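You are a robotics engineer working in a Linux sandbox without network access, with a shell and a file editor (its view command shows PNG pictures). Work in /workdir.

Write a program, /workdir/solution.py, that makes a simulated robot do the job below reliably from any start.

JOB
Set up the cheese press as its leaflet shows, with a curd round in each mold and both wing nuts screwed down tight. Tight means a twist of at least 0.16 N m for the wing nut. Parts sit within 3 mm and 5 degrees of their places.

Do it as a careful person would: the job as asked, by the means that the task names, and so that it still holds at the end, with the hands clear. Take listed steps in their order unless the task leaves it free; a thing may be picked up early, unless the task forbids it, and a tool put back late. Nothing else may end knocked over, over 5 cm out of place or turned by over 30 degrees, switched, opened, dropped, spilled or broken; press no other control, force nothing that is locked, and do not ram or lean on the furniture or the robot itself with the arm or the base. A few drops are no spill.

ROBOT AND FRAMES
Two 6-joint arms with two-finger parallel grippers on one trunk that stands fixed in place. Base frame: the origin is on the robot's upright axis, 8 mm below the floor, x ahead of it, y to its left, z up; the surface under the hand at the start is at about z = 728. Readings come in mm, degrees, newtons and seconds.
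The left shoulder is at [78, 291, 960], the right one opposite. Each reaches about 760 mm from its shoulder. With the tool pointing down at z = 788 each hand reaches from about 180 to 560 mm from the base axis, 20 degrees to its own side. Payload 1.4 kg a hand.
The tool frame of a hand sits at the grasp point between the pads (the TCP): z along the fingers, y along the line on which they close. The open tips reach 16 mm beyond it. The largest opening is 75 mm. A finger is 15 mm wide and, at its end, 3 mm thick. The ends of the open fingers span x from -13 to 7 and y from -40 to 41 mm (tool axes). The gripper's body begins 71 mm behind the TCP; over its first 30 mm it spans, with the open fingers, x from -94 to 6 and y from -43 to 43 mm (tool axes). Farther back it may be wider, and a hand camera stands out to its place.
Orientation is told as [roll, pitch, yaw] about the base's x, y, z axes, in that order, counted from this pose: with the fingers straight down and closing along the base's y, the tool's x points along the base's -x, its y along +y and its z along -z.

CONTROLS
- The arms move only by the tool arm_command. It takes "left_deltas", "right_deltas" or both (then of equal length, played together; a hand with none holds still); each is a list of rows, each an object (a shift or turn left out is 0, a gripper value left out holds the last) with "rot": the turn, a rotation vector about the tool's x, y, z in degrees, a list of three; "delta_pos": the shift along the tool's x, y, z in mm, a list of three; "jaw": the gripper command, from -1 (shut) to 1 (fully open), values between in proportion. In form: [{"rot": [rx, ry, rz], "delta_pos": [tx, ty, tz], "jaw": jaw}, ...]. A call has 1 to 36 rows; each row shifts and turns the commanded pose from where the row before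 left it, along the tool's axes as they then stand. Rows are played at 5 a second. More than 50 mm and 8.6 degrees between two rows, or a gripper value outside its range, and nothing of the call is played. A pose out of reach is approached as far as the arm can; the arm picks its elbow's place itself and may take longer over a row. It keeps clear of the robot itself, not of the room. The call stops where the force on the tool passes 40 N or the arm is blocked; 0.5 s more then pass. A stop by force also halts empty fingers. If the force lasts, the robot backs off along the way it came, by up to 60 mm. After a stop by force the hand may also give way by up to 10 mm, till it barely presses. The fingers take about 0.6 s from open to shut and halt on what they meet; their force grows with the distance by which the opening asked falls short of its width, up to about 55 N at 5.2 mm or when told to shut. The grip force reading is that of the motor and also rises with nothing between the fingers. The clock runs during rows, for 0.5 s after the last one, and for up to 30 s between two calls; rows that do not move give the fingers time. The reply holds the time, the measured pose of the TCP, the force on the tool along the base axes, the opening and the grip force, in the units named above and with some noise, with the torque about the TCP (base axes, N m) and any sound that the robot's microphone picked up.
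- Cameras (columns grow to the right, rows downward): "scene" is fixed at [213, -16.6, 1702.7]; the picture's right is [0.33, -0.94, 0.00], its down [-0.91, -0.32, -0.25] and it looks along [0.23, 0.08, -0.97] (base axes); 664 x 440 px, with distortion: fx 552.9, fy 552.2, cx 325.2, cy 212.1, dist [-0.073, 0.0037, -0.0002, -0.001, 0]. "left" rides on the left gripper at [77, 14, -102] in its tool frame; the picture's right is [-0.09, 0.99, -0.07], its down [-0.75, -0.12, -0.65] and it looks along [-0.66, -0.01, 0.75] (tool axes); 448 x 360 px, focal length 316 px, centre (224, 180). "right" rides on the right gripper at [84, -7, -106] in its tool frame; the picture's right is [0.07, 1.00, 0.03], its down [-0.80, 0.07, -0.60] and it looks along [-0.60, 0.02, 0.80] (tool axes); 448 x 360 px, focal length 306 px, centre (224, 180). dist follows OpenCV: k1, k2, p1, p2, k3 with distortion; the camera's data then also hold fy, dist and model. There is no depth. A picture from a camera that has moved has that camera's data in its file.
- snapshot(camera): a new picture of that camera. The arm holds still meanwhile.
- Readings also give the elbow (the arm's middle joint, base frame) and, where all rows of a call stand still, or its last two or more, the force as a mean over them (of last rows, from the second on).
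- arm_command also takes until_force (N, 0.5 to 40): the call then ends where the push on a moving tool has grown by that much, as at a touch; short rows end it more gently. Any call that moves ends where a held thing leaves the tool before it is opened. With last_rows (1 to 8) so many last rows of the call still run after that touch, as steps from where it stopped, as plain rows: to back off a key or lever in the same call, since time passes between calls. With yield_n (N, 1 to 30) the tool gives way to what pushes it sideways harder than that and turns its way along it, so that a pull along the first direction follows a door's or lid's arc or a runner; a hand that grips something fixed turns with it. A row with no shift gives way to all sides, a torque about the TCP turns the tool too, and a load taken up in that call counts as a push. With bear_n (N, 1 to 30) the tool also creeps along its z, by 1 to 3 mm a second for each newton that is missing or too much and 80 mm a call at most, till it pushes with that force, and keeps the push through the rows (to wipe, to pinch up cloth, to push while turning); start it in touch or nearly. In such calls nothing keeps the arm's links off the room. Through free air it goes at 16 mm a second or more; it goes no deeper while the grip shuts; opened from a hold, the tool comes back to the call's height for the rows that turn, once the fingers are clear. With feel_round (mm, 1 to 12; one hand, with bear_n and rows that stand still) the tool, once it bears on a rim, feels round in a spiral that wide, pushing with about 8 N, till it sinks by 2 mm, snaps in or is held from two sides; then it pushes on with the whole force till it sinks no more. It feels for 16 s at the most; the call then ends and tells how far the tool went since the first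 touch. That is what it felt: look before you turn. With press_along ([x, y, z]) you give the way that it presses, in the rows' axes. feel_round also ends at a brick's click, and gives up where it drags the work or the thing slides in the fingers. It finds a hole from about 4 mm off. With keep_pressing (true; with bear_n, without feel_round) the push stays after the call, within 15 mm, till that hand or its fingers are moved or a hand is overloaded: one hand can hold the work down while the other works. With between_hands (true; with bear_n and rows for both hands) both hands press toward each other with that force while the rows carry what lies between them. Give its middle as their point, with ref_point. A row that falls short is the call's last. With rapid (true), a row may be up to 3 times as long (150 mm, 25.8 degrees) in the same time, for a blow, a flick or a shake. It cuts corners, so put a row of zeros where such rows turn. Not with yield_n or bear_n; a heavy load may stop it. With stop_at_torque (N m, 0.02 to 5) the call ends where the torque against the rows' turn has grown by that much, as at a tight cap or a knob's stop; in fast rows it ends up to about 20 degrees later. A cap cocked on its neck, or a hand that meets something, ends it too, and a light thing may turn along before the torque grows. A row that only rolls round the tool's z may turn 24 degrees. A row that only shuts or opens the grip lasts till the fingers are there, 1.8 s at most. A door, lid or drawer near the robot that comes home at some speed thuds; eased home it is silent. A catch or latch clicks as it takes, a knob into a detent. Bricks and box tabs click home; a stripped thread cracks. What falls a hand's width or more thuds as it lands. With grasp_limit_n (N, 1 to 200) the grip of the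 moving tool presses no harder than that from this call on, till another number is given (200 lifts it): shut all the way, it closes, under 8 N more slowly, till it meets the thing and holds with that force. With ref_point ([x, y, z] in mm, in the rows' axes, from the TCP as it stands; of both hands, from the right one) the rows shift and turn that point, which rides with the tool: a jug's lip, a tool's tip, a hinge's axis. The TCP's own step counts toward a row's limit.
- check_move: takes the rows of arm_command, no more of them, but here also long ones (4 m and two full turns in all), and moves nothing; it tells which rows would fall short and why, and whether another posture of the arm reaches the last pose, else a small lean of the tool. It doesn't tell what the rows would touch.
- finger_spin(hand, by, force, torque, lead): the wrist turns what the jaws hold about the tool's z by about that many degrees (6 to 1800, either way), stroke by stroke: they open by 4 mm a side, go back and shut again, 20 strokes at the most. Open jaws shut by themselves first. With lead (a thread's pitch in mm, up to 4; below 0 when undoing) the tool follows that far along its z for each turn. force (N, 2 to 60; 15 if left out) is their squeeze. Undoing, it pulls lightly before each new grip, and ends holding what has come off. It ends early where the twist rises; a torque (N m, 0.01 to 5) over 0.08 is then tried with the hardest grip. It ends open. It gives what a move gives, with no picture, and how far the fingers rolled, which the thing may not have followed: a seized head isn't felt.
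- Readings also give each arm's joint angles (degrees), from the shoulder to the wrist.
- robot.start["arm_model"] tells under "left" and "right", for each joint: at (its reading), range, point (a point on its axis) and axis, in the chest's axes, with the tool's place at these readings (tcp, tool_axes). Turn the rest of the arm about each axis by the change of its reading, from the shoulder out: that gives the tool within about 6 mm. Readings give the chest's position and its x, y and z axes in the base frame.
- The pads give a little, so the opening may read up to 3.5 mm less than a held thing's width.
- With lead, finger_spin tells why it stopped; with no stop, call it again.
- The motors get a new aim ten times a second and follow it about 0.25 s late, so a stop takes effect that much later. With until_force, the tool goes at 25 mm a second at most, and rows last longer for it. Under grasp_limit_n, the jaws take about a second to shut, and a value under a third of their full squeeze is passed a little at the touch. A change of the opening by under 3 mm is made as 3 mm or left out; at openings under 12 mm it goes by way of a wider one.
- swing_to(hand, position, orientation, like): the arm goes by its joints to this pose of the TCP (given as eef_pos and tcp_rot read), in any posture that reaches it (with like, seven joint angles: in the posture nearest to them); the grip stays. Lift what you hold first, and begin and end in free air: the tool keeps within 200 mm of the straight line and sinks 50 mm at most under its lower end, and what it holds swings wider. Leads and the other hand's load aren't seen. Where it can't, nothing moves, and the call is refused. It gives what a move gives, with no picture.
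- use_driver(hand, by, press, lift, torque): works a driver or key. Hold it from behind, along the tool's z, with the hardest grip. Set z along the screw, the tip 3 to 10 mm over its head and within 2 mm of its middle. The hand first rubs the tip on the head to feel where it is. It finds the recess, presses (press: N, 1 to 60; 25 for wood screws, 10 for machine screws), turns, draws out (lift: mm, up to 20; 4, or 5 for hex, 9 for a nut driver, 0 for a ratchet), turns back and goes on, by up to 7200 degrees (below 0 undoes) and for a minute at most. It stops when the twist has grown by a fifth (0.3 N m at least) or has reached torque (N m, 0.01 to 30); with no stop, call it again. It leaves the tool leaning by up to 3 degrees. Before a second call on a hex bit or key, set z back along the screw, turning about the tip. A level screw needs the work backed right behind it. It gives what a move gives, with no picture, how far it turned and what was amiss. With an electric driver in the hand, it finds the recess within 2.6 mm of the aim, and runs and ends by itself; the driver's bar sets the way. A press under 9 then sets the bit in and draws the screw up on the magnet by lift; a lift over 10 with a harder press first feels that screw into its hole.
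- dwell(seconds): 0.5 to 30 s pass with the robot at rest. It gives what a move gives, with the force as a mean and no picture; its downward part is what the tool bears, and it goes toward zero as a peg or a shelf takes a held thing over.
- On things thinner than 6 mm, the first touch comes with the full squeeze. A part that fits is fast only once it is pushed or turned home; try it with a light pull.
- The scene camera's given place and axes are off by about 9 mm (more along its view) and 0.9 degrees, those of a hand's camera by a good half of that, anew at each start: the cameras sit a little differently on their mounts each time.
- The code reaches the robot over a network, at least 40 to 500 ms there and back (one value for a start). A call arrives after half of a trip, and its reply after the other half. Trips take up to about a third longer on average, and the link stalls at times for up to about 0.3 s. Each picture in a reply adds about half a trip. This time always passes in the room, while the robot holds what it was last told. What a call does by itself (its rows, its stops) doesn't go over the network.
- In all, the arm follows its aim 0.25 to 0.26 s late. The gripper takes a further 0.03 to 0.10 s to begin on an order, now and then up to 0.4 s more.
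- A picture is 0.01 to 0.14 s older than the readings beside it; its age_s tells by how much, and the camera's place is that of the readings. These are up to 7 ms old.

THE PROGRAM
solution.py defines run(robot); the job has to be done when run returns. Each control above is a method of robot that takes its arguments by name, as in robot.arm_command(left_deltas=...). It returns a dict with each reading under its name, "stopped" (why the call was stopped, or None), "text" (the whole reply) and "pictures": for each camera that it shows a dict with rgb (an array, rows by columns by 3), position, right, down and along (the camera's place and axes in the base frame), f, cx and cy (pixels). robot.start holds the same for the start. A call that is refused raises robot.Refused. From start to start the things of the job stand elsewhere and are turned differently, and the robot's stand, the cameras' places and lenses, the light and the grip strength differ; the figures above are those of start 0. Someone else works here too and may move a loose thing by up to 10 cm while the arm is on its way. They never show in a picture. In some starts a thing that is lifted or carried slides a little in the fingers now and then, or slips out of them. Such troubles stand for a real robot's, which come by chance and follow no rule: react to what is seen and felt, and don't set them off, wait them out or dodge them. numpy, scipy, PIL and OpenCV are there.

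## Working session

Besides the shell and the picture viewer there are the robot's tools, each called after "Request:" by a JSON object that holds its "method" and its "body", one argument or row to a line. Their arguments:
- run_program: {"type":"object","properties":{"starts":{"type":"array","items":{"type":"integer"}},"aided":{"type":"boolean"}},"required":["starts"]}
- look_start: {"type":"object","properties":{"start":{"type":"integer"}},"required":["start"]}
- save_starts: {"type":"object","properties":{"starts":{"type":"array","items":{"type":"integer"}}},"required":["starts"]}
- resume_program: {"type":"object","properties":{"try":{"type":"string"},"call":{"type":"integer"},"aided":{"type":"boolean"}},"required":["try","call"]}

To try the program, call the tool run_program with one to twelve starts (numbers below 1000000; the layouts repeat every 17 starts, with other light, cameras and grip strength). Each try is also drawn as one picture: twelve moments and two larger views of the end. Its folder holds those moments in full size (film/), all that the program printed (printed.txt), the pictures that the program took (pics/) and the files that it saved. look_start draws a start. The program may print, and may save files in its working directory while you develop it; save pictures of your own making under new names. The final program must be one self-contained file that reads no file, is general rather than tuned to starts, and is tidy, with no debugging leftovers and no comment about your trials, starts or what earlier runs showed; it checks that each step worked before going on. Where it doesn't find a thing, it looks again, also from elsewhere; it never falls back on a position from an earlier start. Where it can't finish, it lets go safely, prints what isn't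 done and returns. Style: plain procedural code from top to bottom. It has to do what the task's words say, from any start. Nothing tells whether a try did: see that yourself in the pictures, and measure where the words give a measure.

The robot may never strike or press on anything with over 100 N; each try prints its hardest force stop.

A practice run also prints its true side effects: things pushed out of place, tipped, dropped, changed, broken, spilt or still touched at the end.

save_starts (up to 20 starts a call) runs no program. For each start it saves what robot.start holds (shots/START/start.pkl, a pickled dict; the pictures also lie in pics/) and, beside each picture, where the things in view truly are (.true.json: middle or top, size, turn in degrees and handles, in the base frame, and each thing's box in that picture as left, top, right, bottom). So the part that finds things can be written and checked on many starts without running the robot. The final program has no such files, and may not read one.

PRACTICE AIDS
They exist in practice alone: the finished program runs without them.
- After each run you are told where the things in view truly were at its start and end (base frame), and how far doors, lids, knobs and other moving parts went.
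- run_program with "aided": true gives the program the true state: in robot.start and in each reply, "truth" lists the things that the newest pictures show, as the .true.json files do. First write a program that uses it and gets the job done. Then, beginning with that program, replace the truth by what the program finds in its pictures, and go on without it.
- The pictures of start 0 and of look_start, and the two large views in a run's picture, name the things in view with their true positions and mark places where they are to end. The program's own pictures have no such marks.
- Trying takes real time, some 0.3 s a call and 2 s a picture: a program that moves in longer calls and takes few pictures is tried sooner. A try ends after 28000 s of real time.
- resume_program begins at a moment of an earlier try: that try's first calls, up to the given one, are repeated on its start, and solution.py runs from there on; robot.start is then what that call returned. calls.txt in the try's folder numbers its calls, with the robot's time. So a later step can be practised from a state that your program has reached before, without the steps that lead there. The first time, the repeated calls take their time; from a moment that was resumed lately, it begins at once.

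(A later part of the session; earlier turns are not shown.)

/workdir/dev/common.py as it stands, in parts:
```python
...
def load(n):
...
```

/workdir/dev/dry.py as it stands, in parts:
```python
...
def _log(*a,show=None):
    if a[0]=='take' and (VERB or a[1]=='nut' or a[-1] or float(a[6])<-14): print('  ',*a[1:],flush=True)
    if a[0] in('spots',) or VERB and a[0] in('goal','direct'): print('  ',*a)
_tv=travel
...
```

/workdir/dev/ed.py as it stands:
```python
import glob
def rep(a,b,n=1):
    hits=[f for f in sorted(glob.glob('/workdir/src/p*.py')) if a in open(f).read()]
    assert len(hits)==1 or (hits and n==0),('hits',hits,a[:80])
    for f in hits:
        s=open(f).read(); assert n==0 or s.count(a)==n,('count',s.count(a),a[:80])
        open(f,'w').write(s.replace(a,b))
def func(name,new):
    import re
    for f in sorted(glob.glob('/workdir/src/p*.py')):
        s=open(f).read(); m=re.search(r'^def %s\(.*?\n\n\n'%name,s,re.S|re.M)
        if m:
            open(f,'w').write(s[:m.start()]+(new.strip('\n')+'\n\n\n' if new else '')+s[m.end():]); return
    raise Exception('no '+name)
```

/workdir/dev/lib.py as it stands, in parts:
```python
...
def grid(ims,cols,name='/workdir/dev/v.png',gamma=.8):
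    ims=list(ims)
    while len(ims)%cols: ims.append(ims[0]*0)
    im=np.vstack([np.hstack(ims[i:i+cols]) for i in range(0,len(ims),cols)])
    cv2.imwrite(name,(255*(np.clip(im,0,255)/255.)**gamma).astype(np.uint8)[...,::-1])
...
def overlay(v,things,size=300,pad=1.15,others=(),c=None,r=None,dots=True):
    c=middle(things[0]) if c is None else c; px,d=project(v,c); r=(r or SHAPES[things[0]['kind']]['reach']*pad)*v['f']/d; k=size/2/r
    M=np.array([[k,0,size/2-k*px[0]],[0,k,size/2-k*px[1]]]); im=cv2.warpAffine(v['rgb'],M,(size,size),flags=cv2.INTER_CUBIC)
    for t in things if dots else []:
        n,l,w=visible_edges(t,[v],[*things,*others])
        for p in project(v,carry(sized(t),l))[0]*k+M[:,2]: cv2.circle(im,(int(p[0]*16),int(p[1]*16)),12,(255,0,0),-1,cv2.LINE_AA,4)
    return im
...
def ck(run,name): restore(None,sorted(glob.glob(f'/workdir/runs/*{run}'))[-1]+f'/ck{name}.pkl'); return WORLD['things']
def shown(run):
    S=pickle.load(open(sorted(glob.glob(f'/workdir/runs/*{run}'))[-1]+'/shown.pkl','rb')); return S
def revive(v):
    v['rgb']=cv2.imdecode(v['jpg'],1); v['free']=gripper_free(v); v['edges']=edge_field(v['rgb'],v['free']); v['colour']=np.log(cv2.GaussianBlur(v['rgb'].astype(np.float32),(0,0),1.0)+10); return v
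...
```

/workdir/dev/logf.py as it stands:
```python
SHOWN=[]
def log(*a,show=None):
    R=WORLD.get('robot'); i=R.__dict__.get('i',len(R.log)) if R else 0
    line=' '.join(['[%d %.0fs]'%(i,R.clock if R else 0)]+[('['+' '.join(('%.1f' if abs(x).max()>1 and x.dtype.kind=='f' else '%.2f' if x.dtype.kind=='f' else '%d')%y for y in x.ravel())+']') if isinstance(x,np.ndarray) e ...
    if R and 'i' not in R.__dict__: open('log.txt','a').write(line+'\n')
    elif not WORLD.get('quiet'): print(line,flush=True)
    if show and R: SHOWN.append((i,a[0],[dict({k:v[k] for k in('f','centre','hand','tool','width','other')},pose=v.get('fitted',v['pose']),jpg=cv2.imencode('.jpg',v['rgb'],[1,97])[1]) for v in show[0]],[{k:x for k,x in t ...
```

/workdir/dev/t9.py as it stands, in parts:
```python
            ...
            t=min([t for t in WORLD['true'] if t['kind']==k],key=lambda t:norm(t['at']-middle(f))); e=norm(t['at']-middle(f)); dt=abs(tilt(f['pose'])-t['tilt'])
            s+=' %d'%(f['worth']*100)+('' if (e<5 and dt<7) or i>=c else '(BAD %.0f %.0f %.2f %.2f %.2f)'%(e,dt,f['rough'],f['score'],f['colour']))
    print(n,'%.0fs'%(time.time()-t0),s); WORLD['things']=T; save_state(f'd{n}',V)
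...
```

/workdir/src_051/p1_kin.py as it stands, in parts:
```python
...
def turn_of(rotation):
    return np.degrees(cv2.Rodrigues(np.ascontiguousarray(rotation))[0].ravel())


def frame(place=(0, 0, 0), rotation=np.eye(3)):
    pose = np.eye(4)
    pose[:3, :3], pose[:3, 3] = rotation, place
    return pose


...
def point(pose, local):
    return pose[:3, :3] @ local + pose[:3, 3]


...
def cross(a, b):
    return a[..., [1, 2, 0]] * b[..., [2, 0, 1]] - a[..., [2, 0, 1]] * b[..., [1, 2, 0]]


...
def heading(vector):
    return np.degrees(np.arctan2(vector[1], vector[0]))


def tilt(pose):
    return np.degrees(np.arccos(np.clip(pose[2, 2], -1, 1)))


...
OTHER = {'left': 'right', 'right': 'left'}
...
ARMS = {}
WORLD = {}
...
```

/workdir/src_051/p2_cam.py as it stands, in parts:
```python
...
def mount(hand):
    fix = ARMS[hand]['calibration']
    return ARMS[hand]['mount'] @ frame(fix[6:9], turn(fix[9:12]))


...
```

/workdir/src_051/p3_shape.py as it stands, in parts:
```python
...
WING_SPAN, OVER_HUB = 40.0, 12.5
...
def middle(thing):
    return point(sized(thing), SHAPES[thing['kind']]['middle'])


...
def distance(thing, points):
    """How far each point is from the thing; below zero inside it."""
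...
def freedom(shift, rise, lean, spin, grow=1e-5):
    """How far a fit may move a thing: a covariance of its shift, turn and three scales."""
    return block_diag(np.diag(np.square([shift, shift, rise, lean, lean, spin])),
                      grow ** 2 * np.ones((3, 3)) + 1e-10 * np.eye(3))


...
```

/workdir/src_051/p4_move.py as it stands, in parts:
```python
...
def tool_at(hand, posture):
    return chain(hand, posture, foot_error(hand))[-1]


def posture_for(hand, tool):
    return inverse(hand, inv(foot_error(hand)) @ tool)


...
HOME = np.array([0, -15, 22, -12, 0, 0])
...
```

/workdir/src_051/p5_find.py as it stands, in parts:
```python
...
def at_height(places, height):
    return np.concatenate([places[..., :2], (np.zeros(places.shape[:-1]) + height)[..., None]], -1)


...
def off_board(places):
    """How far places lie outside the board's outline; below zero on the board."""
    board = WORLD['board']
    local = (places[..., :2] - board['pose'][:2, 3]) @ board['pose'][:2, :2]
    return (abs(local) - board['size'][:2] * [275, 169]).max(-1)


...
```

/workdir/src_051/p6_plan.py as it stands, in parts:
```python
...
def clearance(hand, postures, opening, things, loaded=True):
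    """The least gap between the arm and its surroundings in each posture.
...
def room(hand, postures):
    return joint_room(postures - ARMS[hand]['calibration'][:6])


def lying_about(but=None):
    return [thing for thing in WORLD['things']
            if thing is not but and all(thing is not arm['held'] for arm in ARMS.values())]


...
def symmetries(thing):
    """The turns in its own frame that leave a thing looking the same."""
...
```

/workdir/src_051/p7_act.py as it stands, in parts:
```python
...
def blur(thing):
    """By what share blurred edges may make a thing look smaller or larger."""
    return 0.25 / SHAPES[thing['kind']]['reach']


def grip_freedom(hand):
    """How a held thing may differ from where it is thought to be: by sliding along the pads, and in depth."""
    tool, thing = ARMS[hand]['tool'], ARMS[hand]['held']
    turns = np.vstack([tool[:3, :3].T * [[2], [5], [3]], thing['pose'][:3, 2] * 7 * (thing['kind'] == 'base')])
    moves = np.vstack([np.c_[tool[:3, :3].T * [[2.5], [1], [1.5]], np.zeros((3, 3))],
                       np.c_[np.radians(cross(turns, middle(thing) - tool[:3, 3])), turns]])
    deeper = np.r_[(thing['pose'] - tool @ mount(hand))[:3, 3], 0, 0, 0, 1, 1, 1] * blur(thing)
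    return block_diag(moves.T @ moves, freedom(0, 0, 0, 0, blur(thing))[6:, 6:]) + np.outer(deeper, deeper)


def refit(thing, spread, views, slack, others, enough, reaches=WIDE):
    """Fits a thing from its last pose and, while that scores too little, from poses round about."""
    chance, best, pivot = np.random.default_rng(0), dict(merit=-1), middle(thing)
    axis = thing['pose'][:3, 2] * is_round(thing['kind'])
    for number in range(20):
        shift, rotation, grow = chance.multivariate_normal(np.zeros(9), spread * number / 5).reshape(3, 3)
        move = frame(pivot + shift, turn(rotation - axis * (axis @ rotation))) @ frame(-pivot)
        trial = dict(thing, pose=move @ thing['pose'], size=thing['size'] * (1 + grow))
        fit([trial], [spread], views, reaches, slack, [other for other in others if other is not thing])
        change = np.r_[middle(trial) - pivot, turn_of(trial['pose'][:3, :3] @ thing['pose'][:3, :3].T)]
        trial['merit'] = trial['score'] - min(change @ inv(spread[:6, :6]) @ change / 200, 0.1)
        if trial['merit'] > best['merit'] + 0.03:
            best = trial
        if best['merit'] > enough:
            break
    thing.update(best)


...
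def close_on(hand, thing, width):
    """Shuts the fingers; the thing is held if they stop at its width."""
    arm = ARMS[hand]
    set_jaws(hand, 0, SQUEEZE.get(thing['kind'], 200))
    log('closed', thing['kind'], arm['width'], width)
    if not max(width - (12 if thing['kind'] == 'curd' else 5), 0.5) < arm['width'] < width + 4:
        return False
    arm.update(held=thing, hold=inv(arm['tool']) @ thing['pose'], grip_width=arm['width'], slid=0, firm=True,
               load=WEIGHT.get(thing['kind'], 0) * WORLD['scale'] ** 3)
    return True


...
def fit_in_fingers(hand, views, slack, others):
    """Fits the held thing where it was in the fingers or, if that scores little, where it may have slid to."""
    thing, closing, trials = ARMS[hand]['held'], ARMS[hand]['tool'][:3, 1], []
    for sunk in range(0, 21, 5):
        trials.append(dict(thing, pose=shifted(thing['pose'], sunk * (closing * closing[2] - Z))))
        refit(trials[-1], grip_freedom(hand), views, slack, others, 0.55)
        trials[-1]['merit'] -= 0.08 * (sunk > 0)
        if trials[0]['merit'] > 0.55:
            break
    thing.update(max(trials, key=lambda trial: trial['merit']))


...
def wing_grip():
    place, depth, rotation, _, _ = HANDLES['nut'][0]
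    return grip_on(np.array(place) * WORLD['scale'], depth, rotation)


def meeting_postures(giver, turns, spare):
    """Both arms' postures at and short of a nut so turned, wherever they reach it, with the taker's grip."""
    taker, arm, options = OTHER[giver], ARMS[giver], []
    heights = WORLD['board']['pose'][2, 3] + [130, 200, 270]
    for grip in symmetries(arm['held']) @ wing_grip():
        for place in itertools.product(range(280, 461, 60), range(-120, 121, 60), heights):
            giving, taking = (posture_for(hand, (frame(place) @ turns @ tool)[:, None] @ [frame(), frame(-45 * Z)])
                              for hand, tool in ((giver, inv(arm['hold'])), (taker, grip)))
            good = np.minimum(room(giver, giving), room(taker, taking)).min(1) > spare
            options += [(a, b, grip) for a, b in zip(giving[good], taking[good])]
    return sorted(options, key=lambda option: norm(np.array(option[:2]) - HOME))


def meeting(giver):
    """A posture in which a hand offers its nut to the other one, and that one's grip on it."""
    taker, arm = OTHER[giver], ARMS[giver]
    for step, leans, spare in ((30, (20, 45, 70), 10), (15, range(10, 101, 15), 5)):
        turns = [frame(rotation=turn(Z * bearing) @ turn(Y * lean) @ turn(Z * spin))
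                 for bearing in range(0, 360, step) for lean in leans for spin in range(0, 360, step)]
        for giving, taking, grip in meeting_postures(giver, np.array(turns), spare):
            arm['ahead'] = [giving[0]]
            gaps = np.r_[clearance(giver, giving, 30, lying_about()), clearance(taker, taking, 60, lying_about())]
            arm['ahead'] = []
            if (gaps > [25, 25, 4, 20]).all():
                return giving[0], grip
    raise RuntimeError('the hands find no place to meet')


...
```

```bash
cd /workdir/dev; cat > t91.py <<'EOF'
from lib import *
import warnings; warnings.simplefilter('ignore')
C=[]
for f in sorted(glob.glob('/workdir/runs/0[345]*/shown.pkl')):
    try: S=pickle.load(open(f,'rb'))
    except Exception: continue
    for i,a,vs,ts in S:
        if a=='grip' and ts[0]['kind']=='nut' and vs[0]['width']<17 and len(vs)==1: C.append((f.split('/')[3],i,vs[0],ts[0]))
pickle.dump(C,open('cache/facenuts.pkl','wb')); print(len(C))
EOF
python t91.py
cat > t92.py <<'EOF'
from lib import *
import warnings; warnings.simplefilter('ignore')
C=pickle.load(open('cache/facenuts.pkl','rb')); I=[]
def gf(tool,thing,T):
    turns=tool[:3,:3].T*np.array(T)[:,None]
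    moves=np.vstack([np.c_[tool[:3,:3].T*[[2.5],[1],[1.5]],np.zeros((3,3))],np.c_[np.radians(cross(turns,middle(thing)-point(tool,12*Z))),turns]])
    return block_diag(moves.T@moves,freedom(0,0,0,0,blur(thing))[6:,6:])
t0=time.time(); R=[]
for r,i,v,t in C:
    revive(v); v['jacobian']=np.zeros((6,6)); out=[]
    for T in ([2,5,3],[8,10,12],[12,14,18]):
        u=dict(t); refit(u,gf(v['tool'],u,T),[v],0.1,[],0.55); out.append(u)
    R.append([t['scores'][0]]+[u['scores'][0] for u in out])
    if t['scores'][0]<0.42 or norm(turn_of(out[1]['pose'][:3,:3]@t['pose'][:3,:3].T))>10:
        print(r[:3],r[9:],i,'%.1f'%v['width'],'%.2f'%t['scores'][0],*['%.2f %s'%(u['scores'][0],(turn_of(u['pose'][:3,:3]@t['pose'][:3,:3].T)@v['tool'][:3,:3]).round().astype(int)) for u in out[1:]])
    for k in('rgb','free','edges','colour'): v.pop(k)
print(np.mean(R,0),time.time()-t0)
EOF
python t92.py
```

```text
169
032 136 568 13.6 0.44 0.56 [ 3 14 -2] 0.47 [8 2 2]
032 136 664 13.8 0.26 0.52 [-1  5 12] 0.53 [ 5  5 14]
032 136 667 13.8 0.40 0.56 [ 4  3 15] 0.56 [ 5  3 16]
032 138 907 10.1 0.10 0.14 [ 0  3 -2] 0.32 [ 6 11 -9]
032 138 909 10.1 0.22 0.29 [ 1  7 -4] 0.48 [-7 34 -9]
032 141 842 9.9 0.26 0.49 [ 1 13  0] 0.52 [ 2 14  1]
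032 141 844 9.9 0.38 0.65 [-1 13  3] 0.64 [-1 13  3]
033 152 955 9.7 0.32 0.52 [-11   8 -12] 0.53 [-11   8 -12]
034 148 853 11.3 0.36 0.58 [-1 12  5] 0.57 [-1 12  5]
034 148 855 11.3 0.41 0.46 [0 9 4] 0.51 [  2 -15  -2]
034 149 705 12.1 0.51 0.62 [ 4 10 -1] 0.65 [ 7 13 -2]
035 145 1026 10.4 0.32 0.59 [-8  2 -1] 0.66 [-11   3  -1]
035 145 1028 10.4 0.34 0.58 [-8  2  2] 0.63 [-11   2   1]
035 160 605 15.6 0.55 0.63 [-14   8   2] 0.60 [0 3 0]
036 167 891 12.7 0.35 0.51 [-3 -1  7] 0.49 [-3 -2  7]
036 167 894 12.7 0.40 0.47 [-4 -4  5] 0.46 [-6 -7  6]
036 169 1259 9.9 0.42 0.65 [-9  1 -7] 0.62 [-5  1 -6]
038 174 1026 13.2 0.28 0.48 [  3   4 -16] 0.52 [  4   3 -21]
038 174 1028 13.0 0.30 0.51 [ 12   0 -15] 0.66 [ 18  31 -11]
039 172 925 12.8 0.26 0.46 [ 1 17  4] 0.46 [ 5 17  3]
039 172 927 12.8 0.39 0.41 [0 1 0] 0.41 [0 1 0]
039 173 814 11.9 0.37 0.45 [-1  9  0] 0.44 [-2  9 -1]
039 173 816 11.9 0.50 0.58 [ 0 10  0] 0.62 [-2 15 -1]
039 173 1054 13.2 0.35 0.35 [ 3  4 -2] 0.54 [ 6 23  4]
039 173 1056 13.2 0.33 0.39 [ 2 11  0] 0.44 [ 3 11  1]
039 175 874 12.2 0.18 0.55 [ 2 14  3] 0.58 [ 2 14  3]
039 175 876 12.2 0.35 0.37 [ 4  1 -2] 0.36 [0 0 2]
039 177 860 14.1 0.39 0.53 [-4 -7  7] 0.55 [-4 -7  7]
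039 177 862 14.1 0.37 0.60 [-6 -3  9] 0.58 [-5 -5 10]
042 111 105 15.8 0.38 0.54 [-2 -8  6] 0.47 [ 1 -5  7]
043 184 906 13.3 0.30 0.55 [-6  3 14] 0.53 [-6  2 15]
043 184 909 13.3 0.39 0.47 [-5  4  7] 0.48 [-6  4  8]
043 185 796 13.5 0.28 0.62 [  3   0 -18] 0.62 [  3   0 -18]
043 185 799 13.5 0.27 0.51 [ 13   5 -19] 0.39 [ 2  7 -7]
043 187 573 14.6 0.29 0.51 [ 3 -3 29] 0.54 [ 3 -5 30]
043 187 576 14.6 0.25 0.36 [ -1  -8 -11] 0.35 [ -1 -10 -12]
043 187 586 14.2 0.30 0.33 [ 2 -7 -5] 0.35 [-2 -2 -9]
043 187 595 14.2 0.31 0.53 [24 13 -7] 0.54 [25 17 -6]
043 187 610 14.2 0.34 0.34 [ 0  0 -1] 0.53 [27 22 -4]
043 187 613 14.2 0.30 0.30 [ 1 -2 -2] 0.37 [ 4  8 22]
043 191 866 13.8 0.23 0.61 [ 1 25 -9] 0.59 [  0  26 -10]
044 203 151 14.3 0.40 0.46 [  3 -11  -7] 0.48 [ -2 -13  -9]
044 203 1096 9.9 0.40 0.52 [-3 -6 -3] 0.53 [-6 -8 -3]
044 203 1099 9.9 0.37 0.45 [-4 -1 -4] 0.45 [-4  0 -4]
045 206 897 13.4 0.44 0.60 [ 5 -7 -6] 0.60 [ 5 -8 -7]
045 207 1025 15.6 0.32 0.50 [-22 -15 -13] 0.34 [ -9 -11  -9]
045 207 1027 15.6 0.32 0.36 [ 1 -4 -4] 0.46 [-12  -9 -10]
051 230 596 13.9 0.26 0.39 [  5   4 -15] 0.55 [  6  -3 -30]
051 230 599 13.9 0.29 0.28 [0 0 1] 0.32 [0 1 3]
051 230 610 13.9 0.21 0.48 [ 15   8 -18] 0.33 [  2 -10  -8]
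051 230 613 13.9 0.32 0.34 [-1 -4  0] 0.34 [-1 -5 -1]
051 230 619 13.9 0.35 0.35 [ 0 -3  0] 0.36 [-1 -4  0]
051 230 622 13.9 0.18 0.44 [ 18   4 -14] 0.43 [ 21   2 -13]
051 230 704 12.8 0.42 0.60 [ 2  3 -4] 0.60 [ 2  3 -4]
051 247 1152 14.3 0.28 0.61 [  3  -2 -13] 0.60 [  2  -3 -12]
051 247 1154 14.0 0.40 0.39 [ 0 -2 -2] 0.43 [ 3 -4 -8]
051 264 655 15.1 0.21 0.53 [  8   2 -19] 0.62 [  9   3 -23]
051 264 657 15.1 0.22 0.56 [ 12   6 -22] 0.57 [ 13   6 -22]
[0.49 0.51 0.55 0.56] 48.20624589920044
```

```bash
cd /workdir/dev; cat > e53.py <<'EOF'
from ed import *
func('grip_freedom','''
def grip_freedom(hand):
    """How a held thing may differ from where it is thought to be: by sliding along the pads, and in depth.

    A nut that is held by its hub may also be cocked, by a wing that meets a finger.
    """
    tool, thing = ARMS[hand]['tool'], ARMS[hand]['held']
    turns = np.vstack([tool[:3, :3].T * [[2], [5], [3]], thing['pose'][:3, 2] * 7 * (thing['kind'] == 'base')])
    moves = np.vstack([np.c_[tool[:3, :3].T * [[2.5], [1], [1.5]], np.zeros((3, 6))],
                       np.c_[np.radians(cross(turns, middle(thing) - tool[:3, 3])), turns, np.zeros((4, 3))],
                       np.r_[(thing['pose'] - tool @ mount(hand))[:3, 3], 0, 0, 0, 1, 1, 1] * blur(thing)])
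    cocked = 14 * (thing['kind'] == 'nut' and ARMS[hand]['width'] < WING_SPAN / 2)
    return moves.T @ moves + freedom(0, 0, cocked, cocked, blur(thing))
''')
rep("""    if not max(width - (12 if thing['kind'] == 'curd' else 5), 0.5) < arm['width'] < width + 4:
""","""    give = 12 if thing['kind'] == 'curd' else 2.6 if width == WING_SPAN * WORLD['scale'] else 5
    if not max(width - give, 0.5) < arm['width'] < width + 4:
""")
EOF
python e53.py
cat > t93.py <<'EOF'
from lib import *
import warnings; warnings.simplefilter('ignore')
C=pickle.load(open('cache/facenuts.pkl','rb')); ck('051_start264',13); R=[]; I=[]; last=None
for r,i,v,t in C:
    if last and last[0]==r and i-last[1]<40: continue
    last=(r,i)
    revive(v); v['jacobian']=np.zeros((6,6)); h=v['hand']; u=dict(t); ARMS[h].update(tool=v['tool'],held=u,width=v['width'])
    fit_in_fingers(h,[v],[0.1],[])
    hold=inv(v['tool'])@u['pose']; slid=(hold@inv(inv(v['tool'])@t['pose']))[:3,3]
    R.append([t['scores'][0],u['scores'][0],norm(slid)])
    if t['scores'][0]<0.38 or norm(slid)>4 or u['scores'][0]<.45:
        print(r[:3],r[9:],i,'%.1f'%v['width'],'%.2f %.2f'%(t['scores'][0],u['scores'][0]),u['shown'],(turn_of(u['pose'][:3,:3]@t['pose'][:3,:3].T)@v['tool'][:3,:3]).round().astype(int),slid.round(1))
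        im=overlay(v,[u],260,r=32); cv2.putText(im,f'{r[9:]} {i}',(4,14),0,.5,(255,255,0),1); I.append(im)
    for k in('rgb','free','edges','colour'): v.pop(k)
print(np.mean(R,0)); grid(I[:24],6)
EOF
python t93.py
```

```text
032 136 664 13.8 0.26 0.51 [52] [ 4  4 14] [ 0.8  1.7 -0.1]
032 138 907 10.1 0.10 0.25 [37] [ 10  11 -10] [-4.5  3.3  1.7]
032 141 842 9.9 0.26 0.52 [35] [ 2 14  0] [-2.4  0.5  1.7]
033 152 955 9.7 0.32 0.50 [45] [-3  1 -9] [ 1.8  0.5 -0.2]
034 148 853 11.3 0.36 0.56 [30] [-1 13  5] [-0.6 -0.4  0.6]
035 145 1026 10.4 0.32 0.66 [31] [-11   4   1] [ 0.2 -3.  -0.3]
036 167 891 12.7 0.35 0.50 [43] [-3 -4  9] [ 1.  -1.3  0. ]
038 174 1026 13.2 0.28 0.39 [43] [ 3  7 -2] [-1.4  0.4  0.5]
039 172 925 12.8 0.26 0.44 [37] [ 4 17  3] [-1.6  0.7  0.4]
039 173 814 11.9 0.37 0.39 [36] [-4 11  0] [-2.6 -1.1  0.5]
039 173 1054 13.2 0.35 0.52 [38] [ 2 13  0] [-4.7  1.1  1.6]
039 175 874 12.2 0.18 0.57 [29] [ 2 14  3] [-3.   0.4  0.8]
043 184 906 13.3 0.30 0.45 [44] [-10  -3  12] [ 3.6 -0.7  0.2]
043 185 796 13.5 0.28 0.52 [52] [ 14 -13 -13] [2.7 0.3 5.4]
043 187 573 14.6 0.29 0.47 [73] [ -3 -13  24] [-0.6  0.6 14.2]
043 187 613 14.2 0.30 0.57 [59] [-6  9 36] [8.  1.1 0.8]
043 191 866 13.8 0.23 0.27 [46] [ 0  5 -6] [-1.1  0.1  0.1]
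043 194 609 15.6 0.50 0.58 [51] [-31  15 -10] [ 1.8 -5.8  6.1]
044 203 151 14.3 0.40 0.43 [64] [ -2 -11 -10] [0.2 1.  0.1]
044 203 995 9.6 0.58 0.70 [42] [  3 -22  -9] [6.1 1.9 0.5]
044 203 1096 9.9 0.40 0.45 [40] [-5  2  0] [ 1.4 -3.  -2.9]
045 207 1025 15.6 0.32 0.42 [64] [-12  -9 -10] [ 2.6 -1.9 -0.9]
051 230 596 13.9 0.26 0.37 [38] [ 7  3 -8] [1.2 1.4 0.7]
051 247 1152 14.3 0.28 0.61 [61] [  2  -3 -13] [ 4.7 -1.8 -2.4]
051 264 655 15.1 0.21 0.49 [57] [ 12   0 -17] [1.9 2.1 1.3]
[0.48 0.55 1.8 ]
```

View /workdir/dev/v.png

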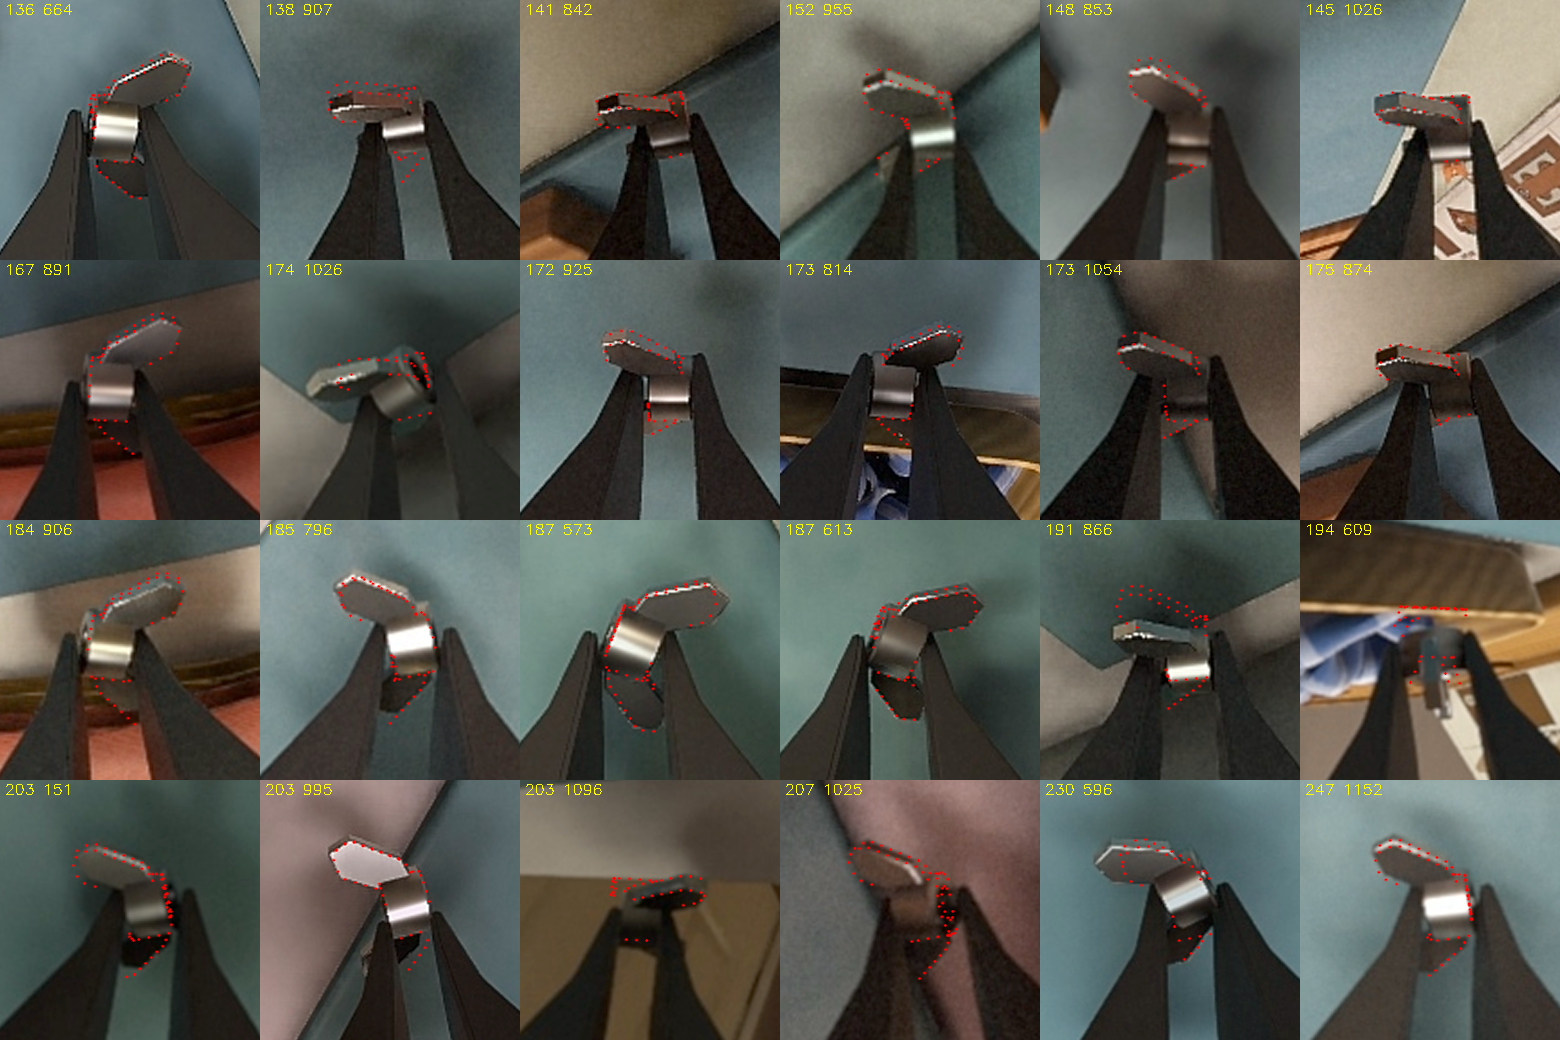

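```bash
cd /workdir/dev; cat > e54.py <<'EOF'
from ed import *
rep("""def grip_freedom(hand):
""","""def nut_by_faces(hand):
    return ARMS[hand]['held']['kind'] == 'nut' and abs(ARMS[hand]['hold'][1, 2]) > 0.6


def grip_freedom(hand):
""")
rep("A nut that is held by its hub may","A nut that is held by its faces may")
rep("    cocked = 14 * (thing['kind'] == 'nut' and ARMS[hand]['width'] < WING_SPAN / 2)\n","    cocked = 14 * nut_by_faces(hand)\n")
rep("    for sunk in range(0, 21, 5):\n","    for sunk in np.linspace(0, 0 if nut_by_faces(hand) else 20, 5):\n")
rep("    chance, best, pivot = np.random.default_rng(0), dict(merit=-1), middle(thing)","    chance, best, pivot = WORLD['chance'], dict(merit=-1), middle(thing)")
EOF
python e54.py; sed -i "s/ARMS\[h\].update(tool=v\['tool'\],/ARMS[h].update(hold=inv(v['tool'])@u['pose'],tool=v['tool'],/" t93.py; python t93.py
cat > t94.py <<'EOF'
from lib import *
import warnings; warnings.simplefilter('ignore')
C=pickle.load(open('cache/facenuts.pkl','rb')); last=None
for r,i,v,t in C:
    first=not(last and last[0]==r and i-last[1]<5); last=(r,i)
    if not first and r[:3]>'043': print(r[9:],t['pose'][:3,3].round(),end=' ')
EOF
python t94.py
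```

```text
032 136 664 13.8 0.26 0.60 [50] [-9 -2 12] [ 1.7 -0.1  0.4]
032 138 907 10.1 0.10 0.47 [32] [-2 31 -7] [-4.9  0.1  1.4]
032 141 842 9.9 0.26 0.52 [35] [ 2 14  0] [-2.4  0.5  1.7]
033 152 955 9.7 0.32 0.50 [45] [-3  1 -9] [ 1.8  0.5 -0.2]
034 148 853 11.3 0.36 0.56 [30] [-1 13  5] [-0.6 -0.4  0.6]
035 145 1026 10.4 0.32 0.69 [35] [-13   5   1] [ 0.  -3.4  0.1]
036 167 891 12.7 0.35 0.59 [55] [ 1  3 11] [-0.4 -1.1 -0.4]
038 174 1026 13.2 0.28 0.59 [58] [ 14   2 -15] [-0.3  0.5  2.8]
039 172 925 12.8 0.26 0.50 [48] [ 3 18  4] [-2.1  1.1  0.6]
039 173 814 11.9 0.37 0.50 [34] [ 2 12  2] [-1.5  0.  -1.1]
039 173 1054 13.2 0.35 0.54 [40] [ 5 12 -1] [-3.5  1.2  0.2]
039 175 874 12.2 0.18 0.57 [29] [ 2 14  3] [-3.   0.4  0.8]
043 184 906 13.3 0.30 0.52 [54] [-7  3 14] [ 2.8 -0.8  0.1]
043 185 796 13.5 0.28 0.63 [61] [  3   1 -18] [ 3.1 -0.6  1.5]
043 187 573 14.6 0.29 0.55 [63] [ 1 -3 30] [ 6.7  1.7 -0.3]
043 187 613 14.2 0.30 0.53 [62] [-11   4  33] [8.3 1.2 1.2]
043 191 866 13.8 0.23 0.50 [39] [ 5 23 -6] [-7.4  1.2 -0. ]
044 203 995 9.6 0.58 0.67 [55] [ -1 -26 -11] [6.4 1.  2. ]
045 207 1025 15.6 0.32 0.51 [63] [-23 -11 -14] [ 3.6 -4.1 -1.6]
051 230 596 13.9 0.26 0.62 [55] [  1   9 -28] [5.1 0.7 1.6]
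051 247 1152 14.3 0.28 0.61 [61] [  2  -3 -12] [ 3.3 -1.6 -0.7]
051 264 655 15.1 0.21 0.62 [63] [  8   3 -21] [1.5 1.5 2. ]
[0.48 0.59 1.82]
200 [ 279. -116.  858.] 203 [281. 122. 861.] 203 [271. 232. 765.] 203 [272. 237. 759.] 203 [ 345.    2. 1000.] 204 [282. -60. 939.] 211 [474. 229. 769.] 211 [ 280.   62. 1001.] 213 [280. -58. 987.] 213 [276.  61. 987.] 205 [282. -68. 922.] 206 [339. 116. 989.] 206 [339. -60. 999.] 207 [280. -60. 997.] 207 [278. 122. 995.] 209 [ 279.    1. 1002.] 210 [ 280.   -1. 1003.] 210 [ 314. -227.  767.] 212 [ 342. -120. 1001.] 212 [ 358. -229.  762.] 227 [ 281.    0. 1003.] 227 [ 313. -239.  767.] 230 [281. -58. 987.] 230 [285. -59. 990.] 230 [ 347. -229.  764.] 230 [282. -60. 988.] 230 [277.  62. 990.] 247 [281.  58. 919.] 247 [282. -62. 989.] 264 [278.  64. 921.] 
```

```bash
cd /workdir/dev; cat > e55.py <<'EOF'
from ed import *
func('meeting_postures','''
def meeting_postures(giver, turns, spare):
    """Both arms' postures at and short of a nut so turned, wherever they reach it, with the taker's grip.

    Easy postures come first, and places from which a falling nut would land softly, well inside the board.
    """
    taker, arm, options = OTHER[giver], ARMS[giver], []
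    heights = WORLD['board']['pose'][2, 3] + [100, 150, 200, 270]
    for grip in symmetries(arm['held']) @ wing_grip():
        for place in itertools.product(range(280, 521, 60), range(-120, 121, 60), heights):
            giving, taking = (posture_for(hand, (frame(place) @ turns @ tool)[:, None] @ [frame(), frame(-45 * Z)])
                              for hand, tool in ((giver, inv(arm['hold'])), (taker, grip)))
            good = np.minimum(room(giver, giving), room(taker, taking)).min(1) > spare
            risk = place[2] / 2 + max(off_board(np.array(place)), -130)
            options += [(risk + norm([a - HOME, b - HOME]), a, b, grip) for a, b in zip(giving[good], taking[good])]
    return [option[1:] for option in sorted(options, key=lambda option: option[0])]
''')
rep("""                return giving[0], grip
""","""                log('meeting', tool_at(giver, giving[0])[:3, 3], tool_at(giver, giving[0])[:3, 2], tool_at(taker, taking[0])[:3, 2], gaps, spare)
                return giving[0], grip
""")
EOF
python e55.py; sed -i "s/if a\[0\] in('spots',)/if a[0] in('spots','meeting')/" dry.py
(timeout 570 python dry.py 102 103 104 105 106 107 108 109 118 > /tmp/d1.txt 2>&1 &) ; timeout 540 python dry.py 110 111 112 113 114 115 116 117 > /tmp/d2.txt 2>&1; sleep 35; grep -hE "^[0-9]|FAIL|cpu|Error|meeting" /tmp/d1.txt /tmp/d2.txt | cut -c1-140 | sed 's/  */ /g'
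```

```text
102
 meeting [ 400.6 -124.38 901.64] [ 0.09 0.7 -0.7 ] [-0. -0.71 -0.71] [44. 44. 6.47 33.61] 10
 cpu 33 s, motion 1368 s, undone 0
103
 meeting [334.82 -58.42 878.26] [ 0.5 -0.52 -0.7 ] [-0.35 0.61 -0.71] [38.58 44. 7. 26.3 ] 10
 cpu 37 s, motion 1484 s, undone 0
104
 meeting [461.65 -64.44 838.84] [-0. 0.71 -0.71] [-0. -0.71 -0.71] [44. 44. 4.79 35.63] 10
 meeting [461.5 64.46 838.86] [-0. -0.71 -0.71] [ 0. 0.71 -0.71] [25.49 44. 4.81 35.63] 10
 cpu 34 s, motion 1487 s, undone 0
105
 meeting [401.7 -64.44 891.87] [ 0. 0.71 -0.71] [-0. -0.71 -0.71] [28.95 42.21 4.82 35.63] 10
 meeting [401.7 64.44 891.86] [ 0. -0.71 -0.71] [ 0. 0.71 -0.71] [38.32 35.88 4.87 35.63] 10
 cpu 70 s, motion 1439 s, undone 0
106
 meeting [460.6 124.57 830.85] [ 0.09 -0.7 -0.7 ] [ 0. 0.71 -0.71] [44. 44. 6.08 35.79] 10
 cpu 42 s, motion 1468 s, undone 0
107
 meeting [516.99 65.85 843.86] [ 0.21 -0.79 -0.58] [ 0.35 0.61 -0.71] [44. 44. 6.25 30.35] 10
 cpu 34 s, motion 1435 s, undone 0
108
 meeting [397.92 114.5 890.59] [ 0.13 0.78 -0.61] [ 0.35 -0.61 -0.71] [29. 44. 5.18 35.15] 10
 cpu 38 s, motion 1412 s, undone 0
109
 meeting [ 333.43 -117. 944.27] [ 0.42 -0.64 -0.64] [-0. 0.71 -0.71] [29.34 44. 10.43 35.2 ] 10
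 cpu 48 s, motion 1464 s, undone 0
118
110
 meeting [400.59 -64.36 943.74] [ 0.09 0.7 -0.7 ] [-0. -0.71 -0.71] [30.57 44. 6.51 35.2 ] 10
 cpu 34 s, motion 1407 s, undone 0
111
 meeting [392.6 53.03 931.09] [ 0.5 0.81 -0.3 ] [ 0. -0.34 -0.94] [25.02 44. 10.34 34.46] 10
 cpu 39 s, motion 1512 s, undone 0
112
 meeting [458.93 -5.27 890.96] [ 0.05 0.77 -0.64] [ 0.35 -0.61 -0.71] [28.23 44. 7.5 35.31] 10
 meeting [ 449.45 -112.78 1002.86] [ 0.63 -0.77 0.06] [ 0.3 0.17 -0.94] [29.88 44. 10.61 31.14] 10
 cpu 35 s, motion 1491 s, undone 0
113
 meeting [515.92 65.81 837.24] [ 0.29 -0.79 -0.54] [ 0.35 0.61 -0.71] [44. 44. 9.58 35.04] 10
 cpu 49 s, motion 1440 s, undone 0
114
 meeting [517.76 5.63 843.71] [ 0.13 -0.78 -0.61] [ 0.35 0.61 -0.71] [26.92 44. 4.98 35.39] 10
 cpu 39 s, motion 1453 s, undone 0
115
 meeting [394.34 51.97 940.44] [ 0.34 0.88 -0.32] [-0. -0.34 -0.94] [34.78 30.02 10.42 35.2 ] 10
 cpu 35 s, motion 1403 s, undone 0
116
 meeting [ 388.77 -117.71 940.99] [ 0.87 -0.47 -0.17] [ 0. 0.34 -0.94] [32.78 43.54 10.87 34.39] 10
 cpu 51 s, motion 1437 s, undone 0
117
 meeting [334.57 -54.52 949.22] [ 0.58 0.01 -0.81] [-0.47 -0.81 -0.34] [34.38 44. 11.41 34.34] 10
 meeting [ 332.54 -117.23 949.05] [ 0.5 -0.61 -0.61] [ 0. 0.71 -0.71] [37.89 44. 11.41 34.34] 10
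 cpu 38 s, motion 1483 s, undone 0
```

```bash
cd /workdir/dev; cat > e56.py <<'EOF'
from ed import *
rep("""            risk = place[2] / 2 + max(off_board(np.array(place)), -130)
""","""            under = at_height(np.array([place]), heights[0] - 90)
            gap = min(70, *[distance(thing, under)[0] for thing in lying_about()])
            risk = place[2] / 2 + max(off_board(under)[0], -110) - 2 * gap
""")
rep("would land softly, well inside the board.","would land softly on the open board.")
rep("clearance(giver, giving, 30, lying_about())","clearance(giver, giving, 50, lying_about())")
EOF
python e56.py
(timeout 570 python dry.py 102 103 104 105 106 107 108 109 > /tmp/d1.txt 2>&1 &) ; timeout 540 python dry.py 110 111 112 113 114 115 116 117 118 > /tmp/d2.txt 2>&1; sleep 5; grep -hE "FAIL|undone [1-9]|Error|meeting" /tmp/d1.txt /tmp/d2.txt | cut -c1-140 | sed 's/  */ /g'; grep -c "undone 0" /tmp/d1.txt /tmp/d2.txt
```

```text
 meeting [460.59 -64.36 843.74] [ 0.09 0.7 -0.7 ] [-0. -0.71 -0.71] [28.82 44. 4.64 21.53] 10
 meeting [276.46 117.11 884.91] [ 0.35 0.61 -0.71] [-0.35 -0.61 -0.71] [35.94 44. 10.34 34.46] 10
 meeting [ 516.44 -118.43 841.51] [ 0.42 0.31 -0.85] [-0. -0.94 -0.34] [27.56 44. 7.5 35.31] 10
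 meeting [ 274.77 -118.42 890.92] [ 0.5 -0.52 -0.7 ] [-0.35 0.61 -0.71] [25.07 35.78 10.61 31.14] 10
 meeting [515.92 65.81 837.24] [ 0.29 -0.79 -0.54] [ 0.35 0.61 -0.71] [44. 44. 9.58 35.04] 10
 meeting [517.76 5.63 843.71] [ 0.13 -0.78 -0.61] [ 0.35 0.61 -0.71] [26.92 44. 4.98 35.39] 10
 meeting [278.21 -64. 943.95] [ 0.2 0.69 -0.7 ] [-0.35 -0.61 -0.71] [44. 44. 10.42 27.54] 10
 meeting [ 332.55 -117.35 894.84] [ 0.5 -0.61 -0.61] [ 0. 0.71 -0.71] [32.18 44. 10.87 34.39] 10
 meeting [334.57 -54.52 949.22] [ 0.58 0.01 -0.81] [-0.47 -0.81 -0.34] [32.24 44. 11.41 34.34] 10
 meeting [516.26 71.23 894.51] [-0.17 -0.87 -0.47] [ 0.94 -0. -0.34] [44. 44. 4.73 22.28] 10
 meeting [336.42 56.93 893.68] [ 0.35 0.61 -0.71] [-0.35 -0.61 -0.71] [44. 44. 11.12 34.39] 10
 meeting [455.01 65.04 842.11] [ 0.24 -0.75 -0.61] [ 0.35 0.61 -0.71] [29.62 44. 7.38 35.05] 10
/tmp/d1.txt:9
/tmp/d2.txt:9grep: /tmp/d1.txt: binary file matches
```

```bash
cd /workdir/dev; grep -h stock ../runs/051_*/log.txt; cat rp.py | head -30; cat > t95.py <<'EOF'
from lib import *
for r,steps in (('051_start247',(0,1,14,17)),('051_start264',(0,14,15,16,17,18)),('051_start230',(0,14))):
    for s in steps:
        try: T=ck(r,s)
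        except Exception as e: print(r,s,e); continue
        print(r,s,[(middle(t).round().astype(int).tolist(),int(tilt(t['pose'])),'%.2f %.2f %.2f'%(t.get('worth',0),t['score'],t.get('colour',0))) for t in T if t['kind']=='nut'])
print(WORLD['board']['pose'][:3,3],heading(WORLD['board']['pose'][:3,0]),WORLD['board']['size'])
EOF
python t95.py
```

```text
[54 117s] stock 1.019 bas60 pan52 bar73 cur59 cur55 mol65 mol63 fol70 fol41 spr63 spr62 was72 was70 nut52 nut46
[54 108s] stock 1.024 bas61 pan51 bar76 cur67 cur64 mol61 mol59 fol73 fol60 spr63 spr61 was71 was68 nut43 nut40
[54 116s] stock 1.023 bas60 pan51 bar72 cur67 cur67 mol56 mol53 fol68 fol57 spr60 spr58 was70 was62 nut43 nut40
[54 117s] stock 1.023 bas63 pan54 bar77 cur69 cur69 mol61 mol58 fol72 fol63 spr62 spr60 was72 was66 nut45 nut45
# rp.py run ck [stop]: replay one step with the current code
from lib import *
import lib,warnings,traceback; warnings.simplefilter('ignore')
R=replay(sys.argv[1],sys.argv[2],int(sys.argv[3]) if len(sys.argv)>3 else None)
try: next_step()
except End: print('end')
except RuntimeError as e: print(e,[f.name for f in traceback.extract_tb(e.__traceback__)][2:])
051_start247 0 [([663, 9, 727], 93, '0.43 0.39 0.94'), ([676, -4, 716], 122, '0.41 0.38 0.87')]
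051_start247 1 [([662, 12, 728], 86, '0.45 0.42 0.94'), ([665, -1, 726], 127, '0.41 0.37 0.86')]
051_start247 14 [([662, 12, 728], 86, '0.45 0.42 0.94'), ([665, -1, 726], 127, '0.41 0.37 0.86')]
051_start247 17 [([372, 74, 897], 0, '0.48 0.30 1.00'), ([366, -331, 727], 87, '0.41 0.38 0.84')]
051_start264 0 [([662, 11, 728], 90, '0.46 0.41 0.96'), ([357, -331, 728], 89, '0.46 0.45 0.97')]
051_start264 14 [([662, 12, 728], 87, '0.46 0.40 0.97'), ([668, -1, 724], 126, '0.42 0.38 0.91')]
051_start264 15 [([686, 31, 716], 123, '0.38 0.31 0.97'), ([782, -26, 716], 119, '0.38 0.40 0.98')]
051_start264 16 [([684, 23, 714], 123, '0.41 0.31 0.91'), ([782, 2, 717], 121, '0.35 0.36 0.97')]
051_start264 17 [([687, 25, 721], 12, '0.36 0.31 0.99'), ([749, -430, 715], 80, '0.34 0.32 0.98')]
051_start264 18 [([684, 22, 716], 122, '0.37 0.28 0.97'), ([776, -99, 716], 123, '0.35 0.34 0.98')]
051_start230 0 [([357, -332, 726], 88, '0.43 0.43 0.90'), ([662, 11, 725], 96, '0.40 0.37 0.83')]
051_start230 14 [([351, -234, 728], 90, '0.54 0.54 0.75'), ([661, 12, 728], 89, '0.45 0.41 0.93')]
[ 486.13 -114.34  717.85] 85.92406025648921 [1.02 1.05 1.  ]
```

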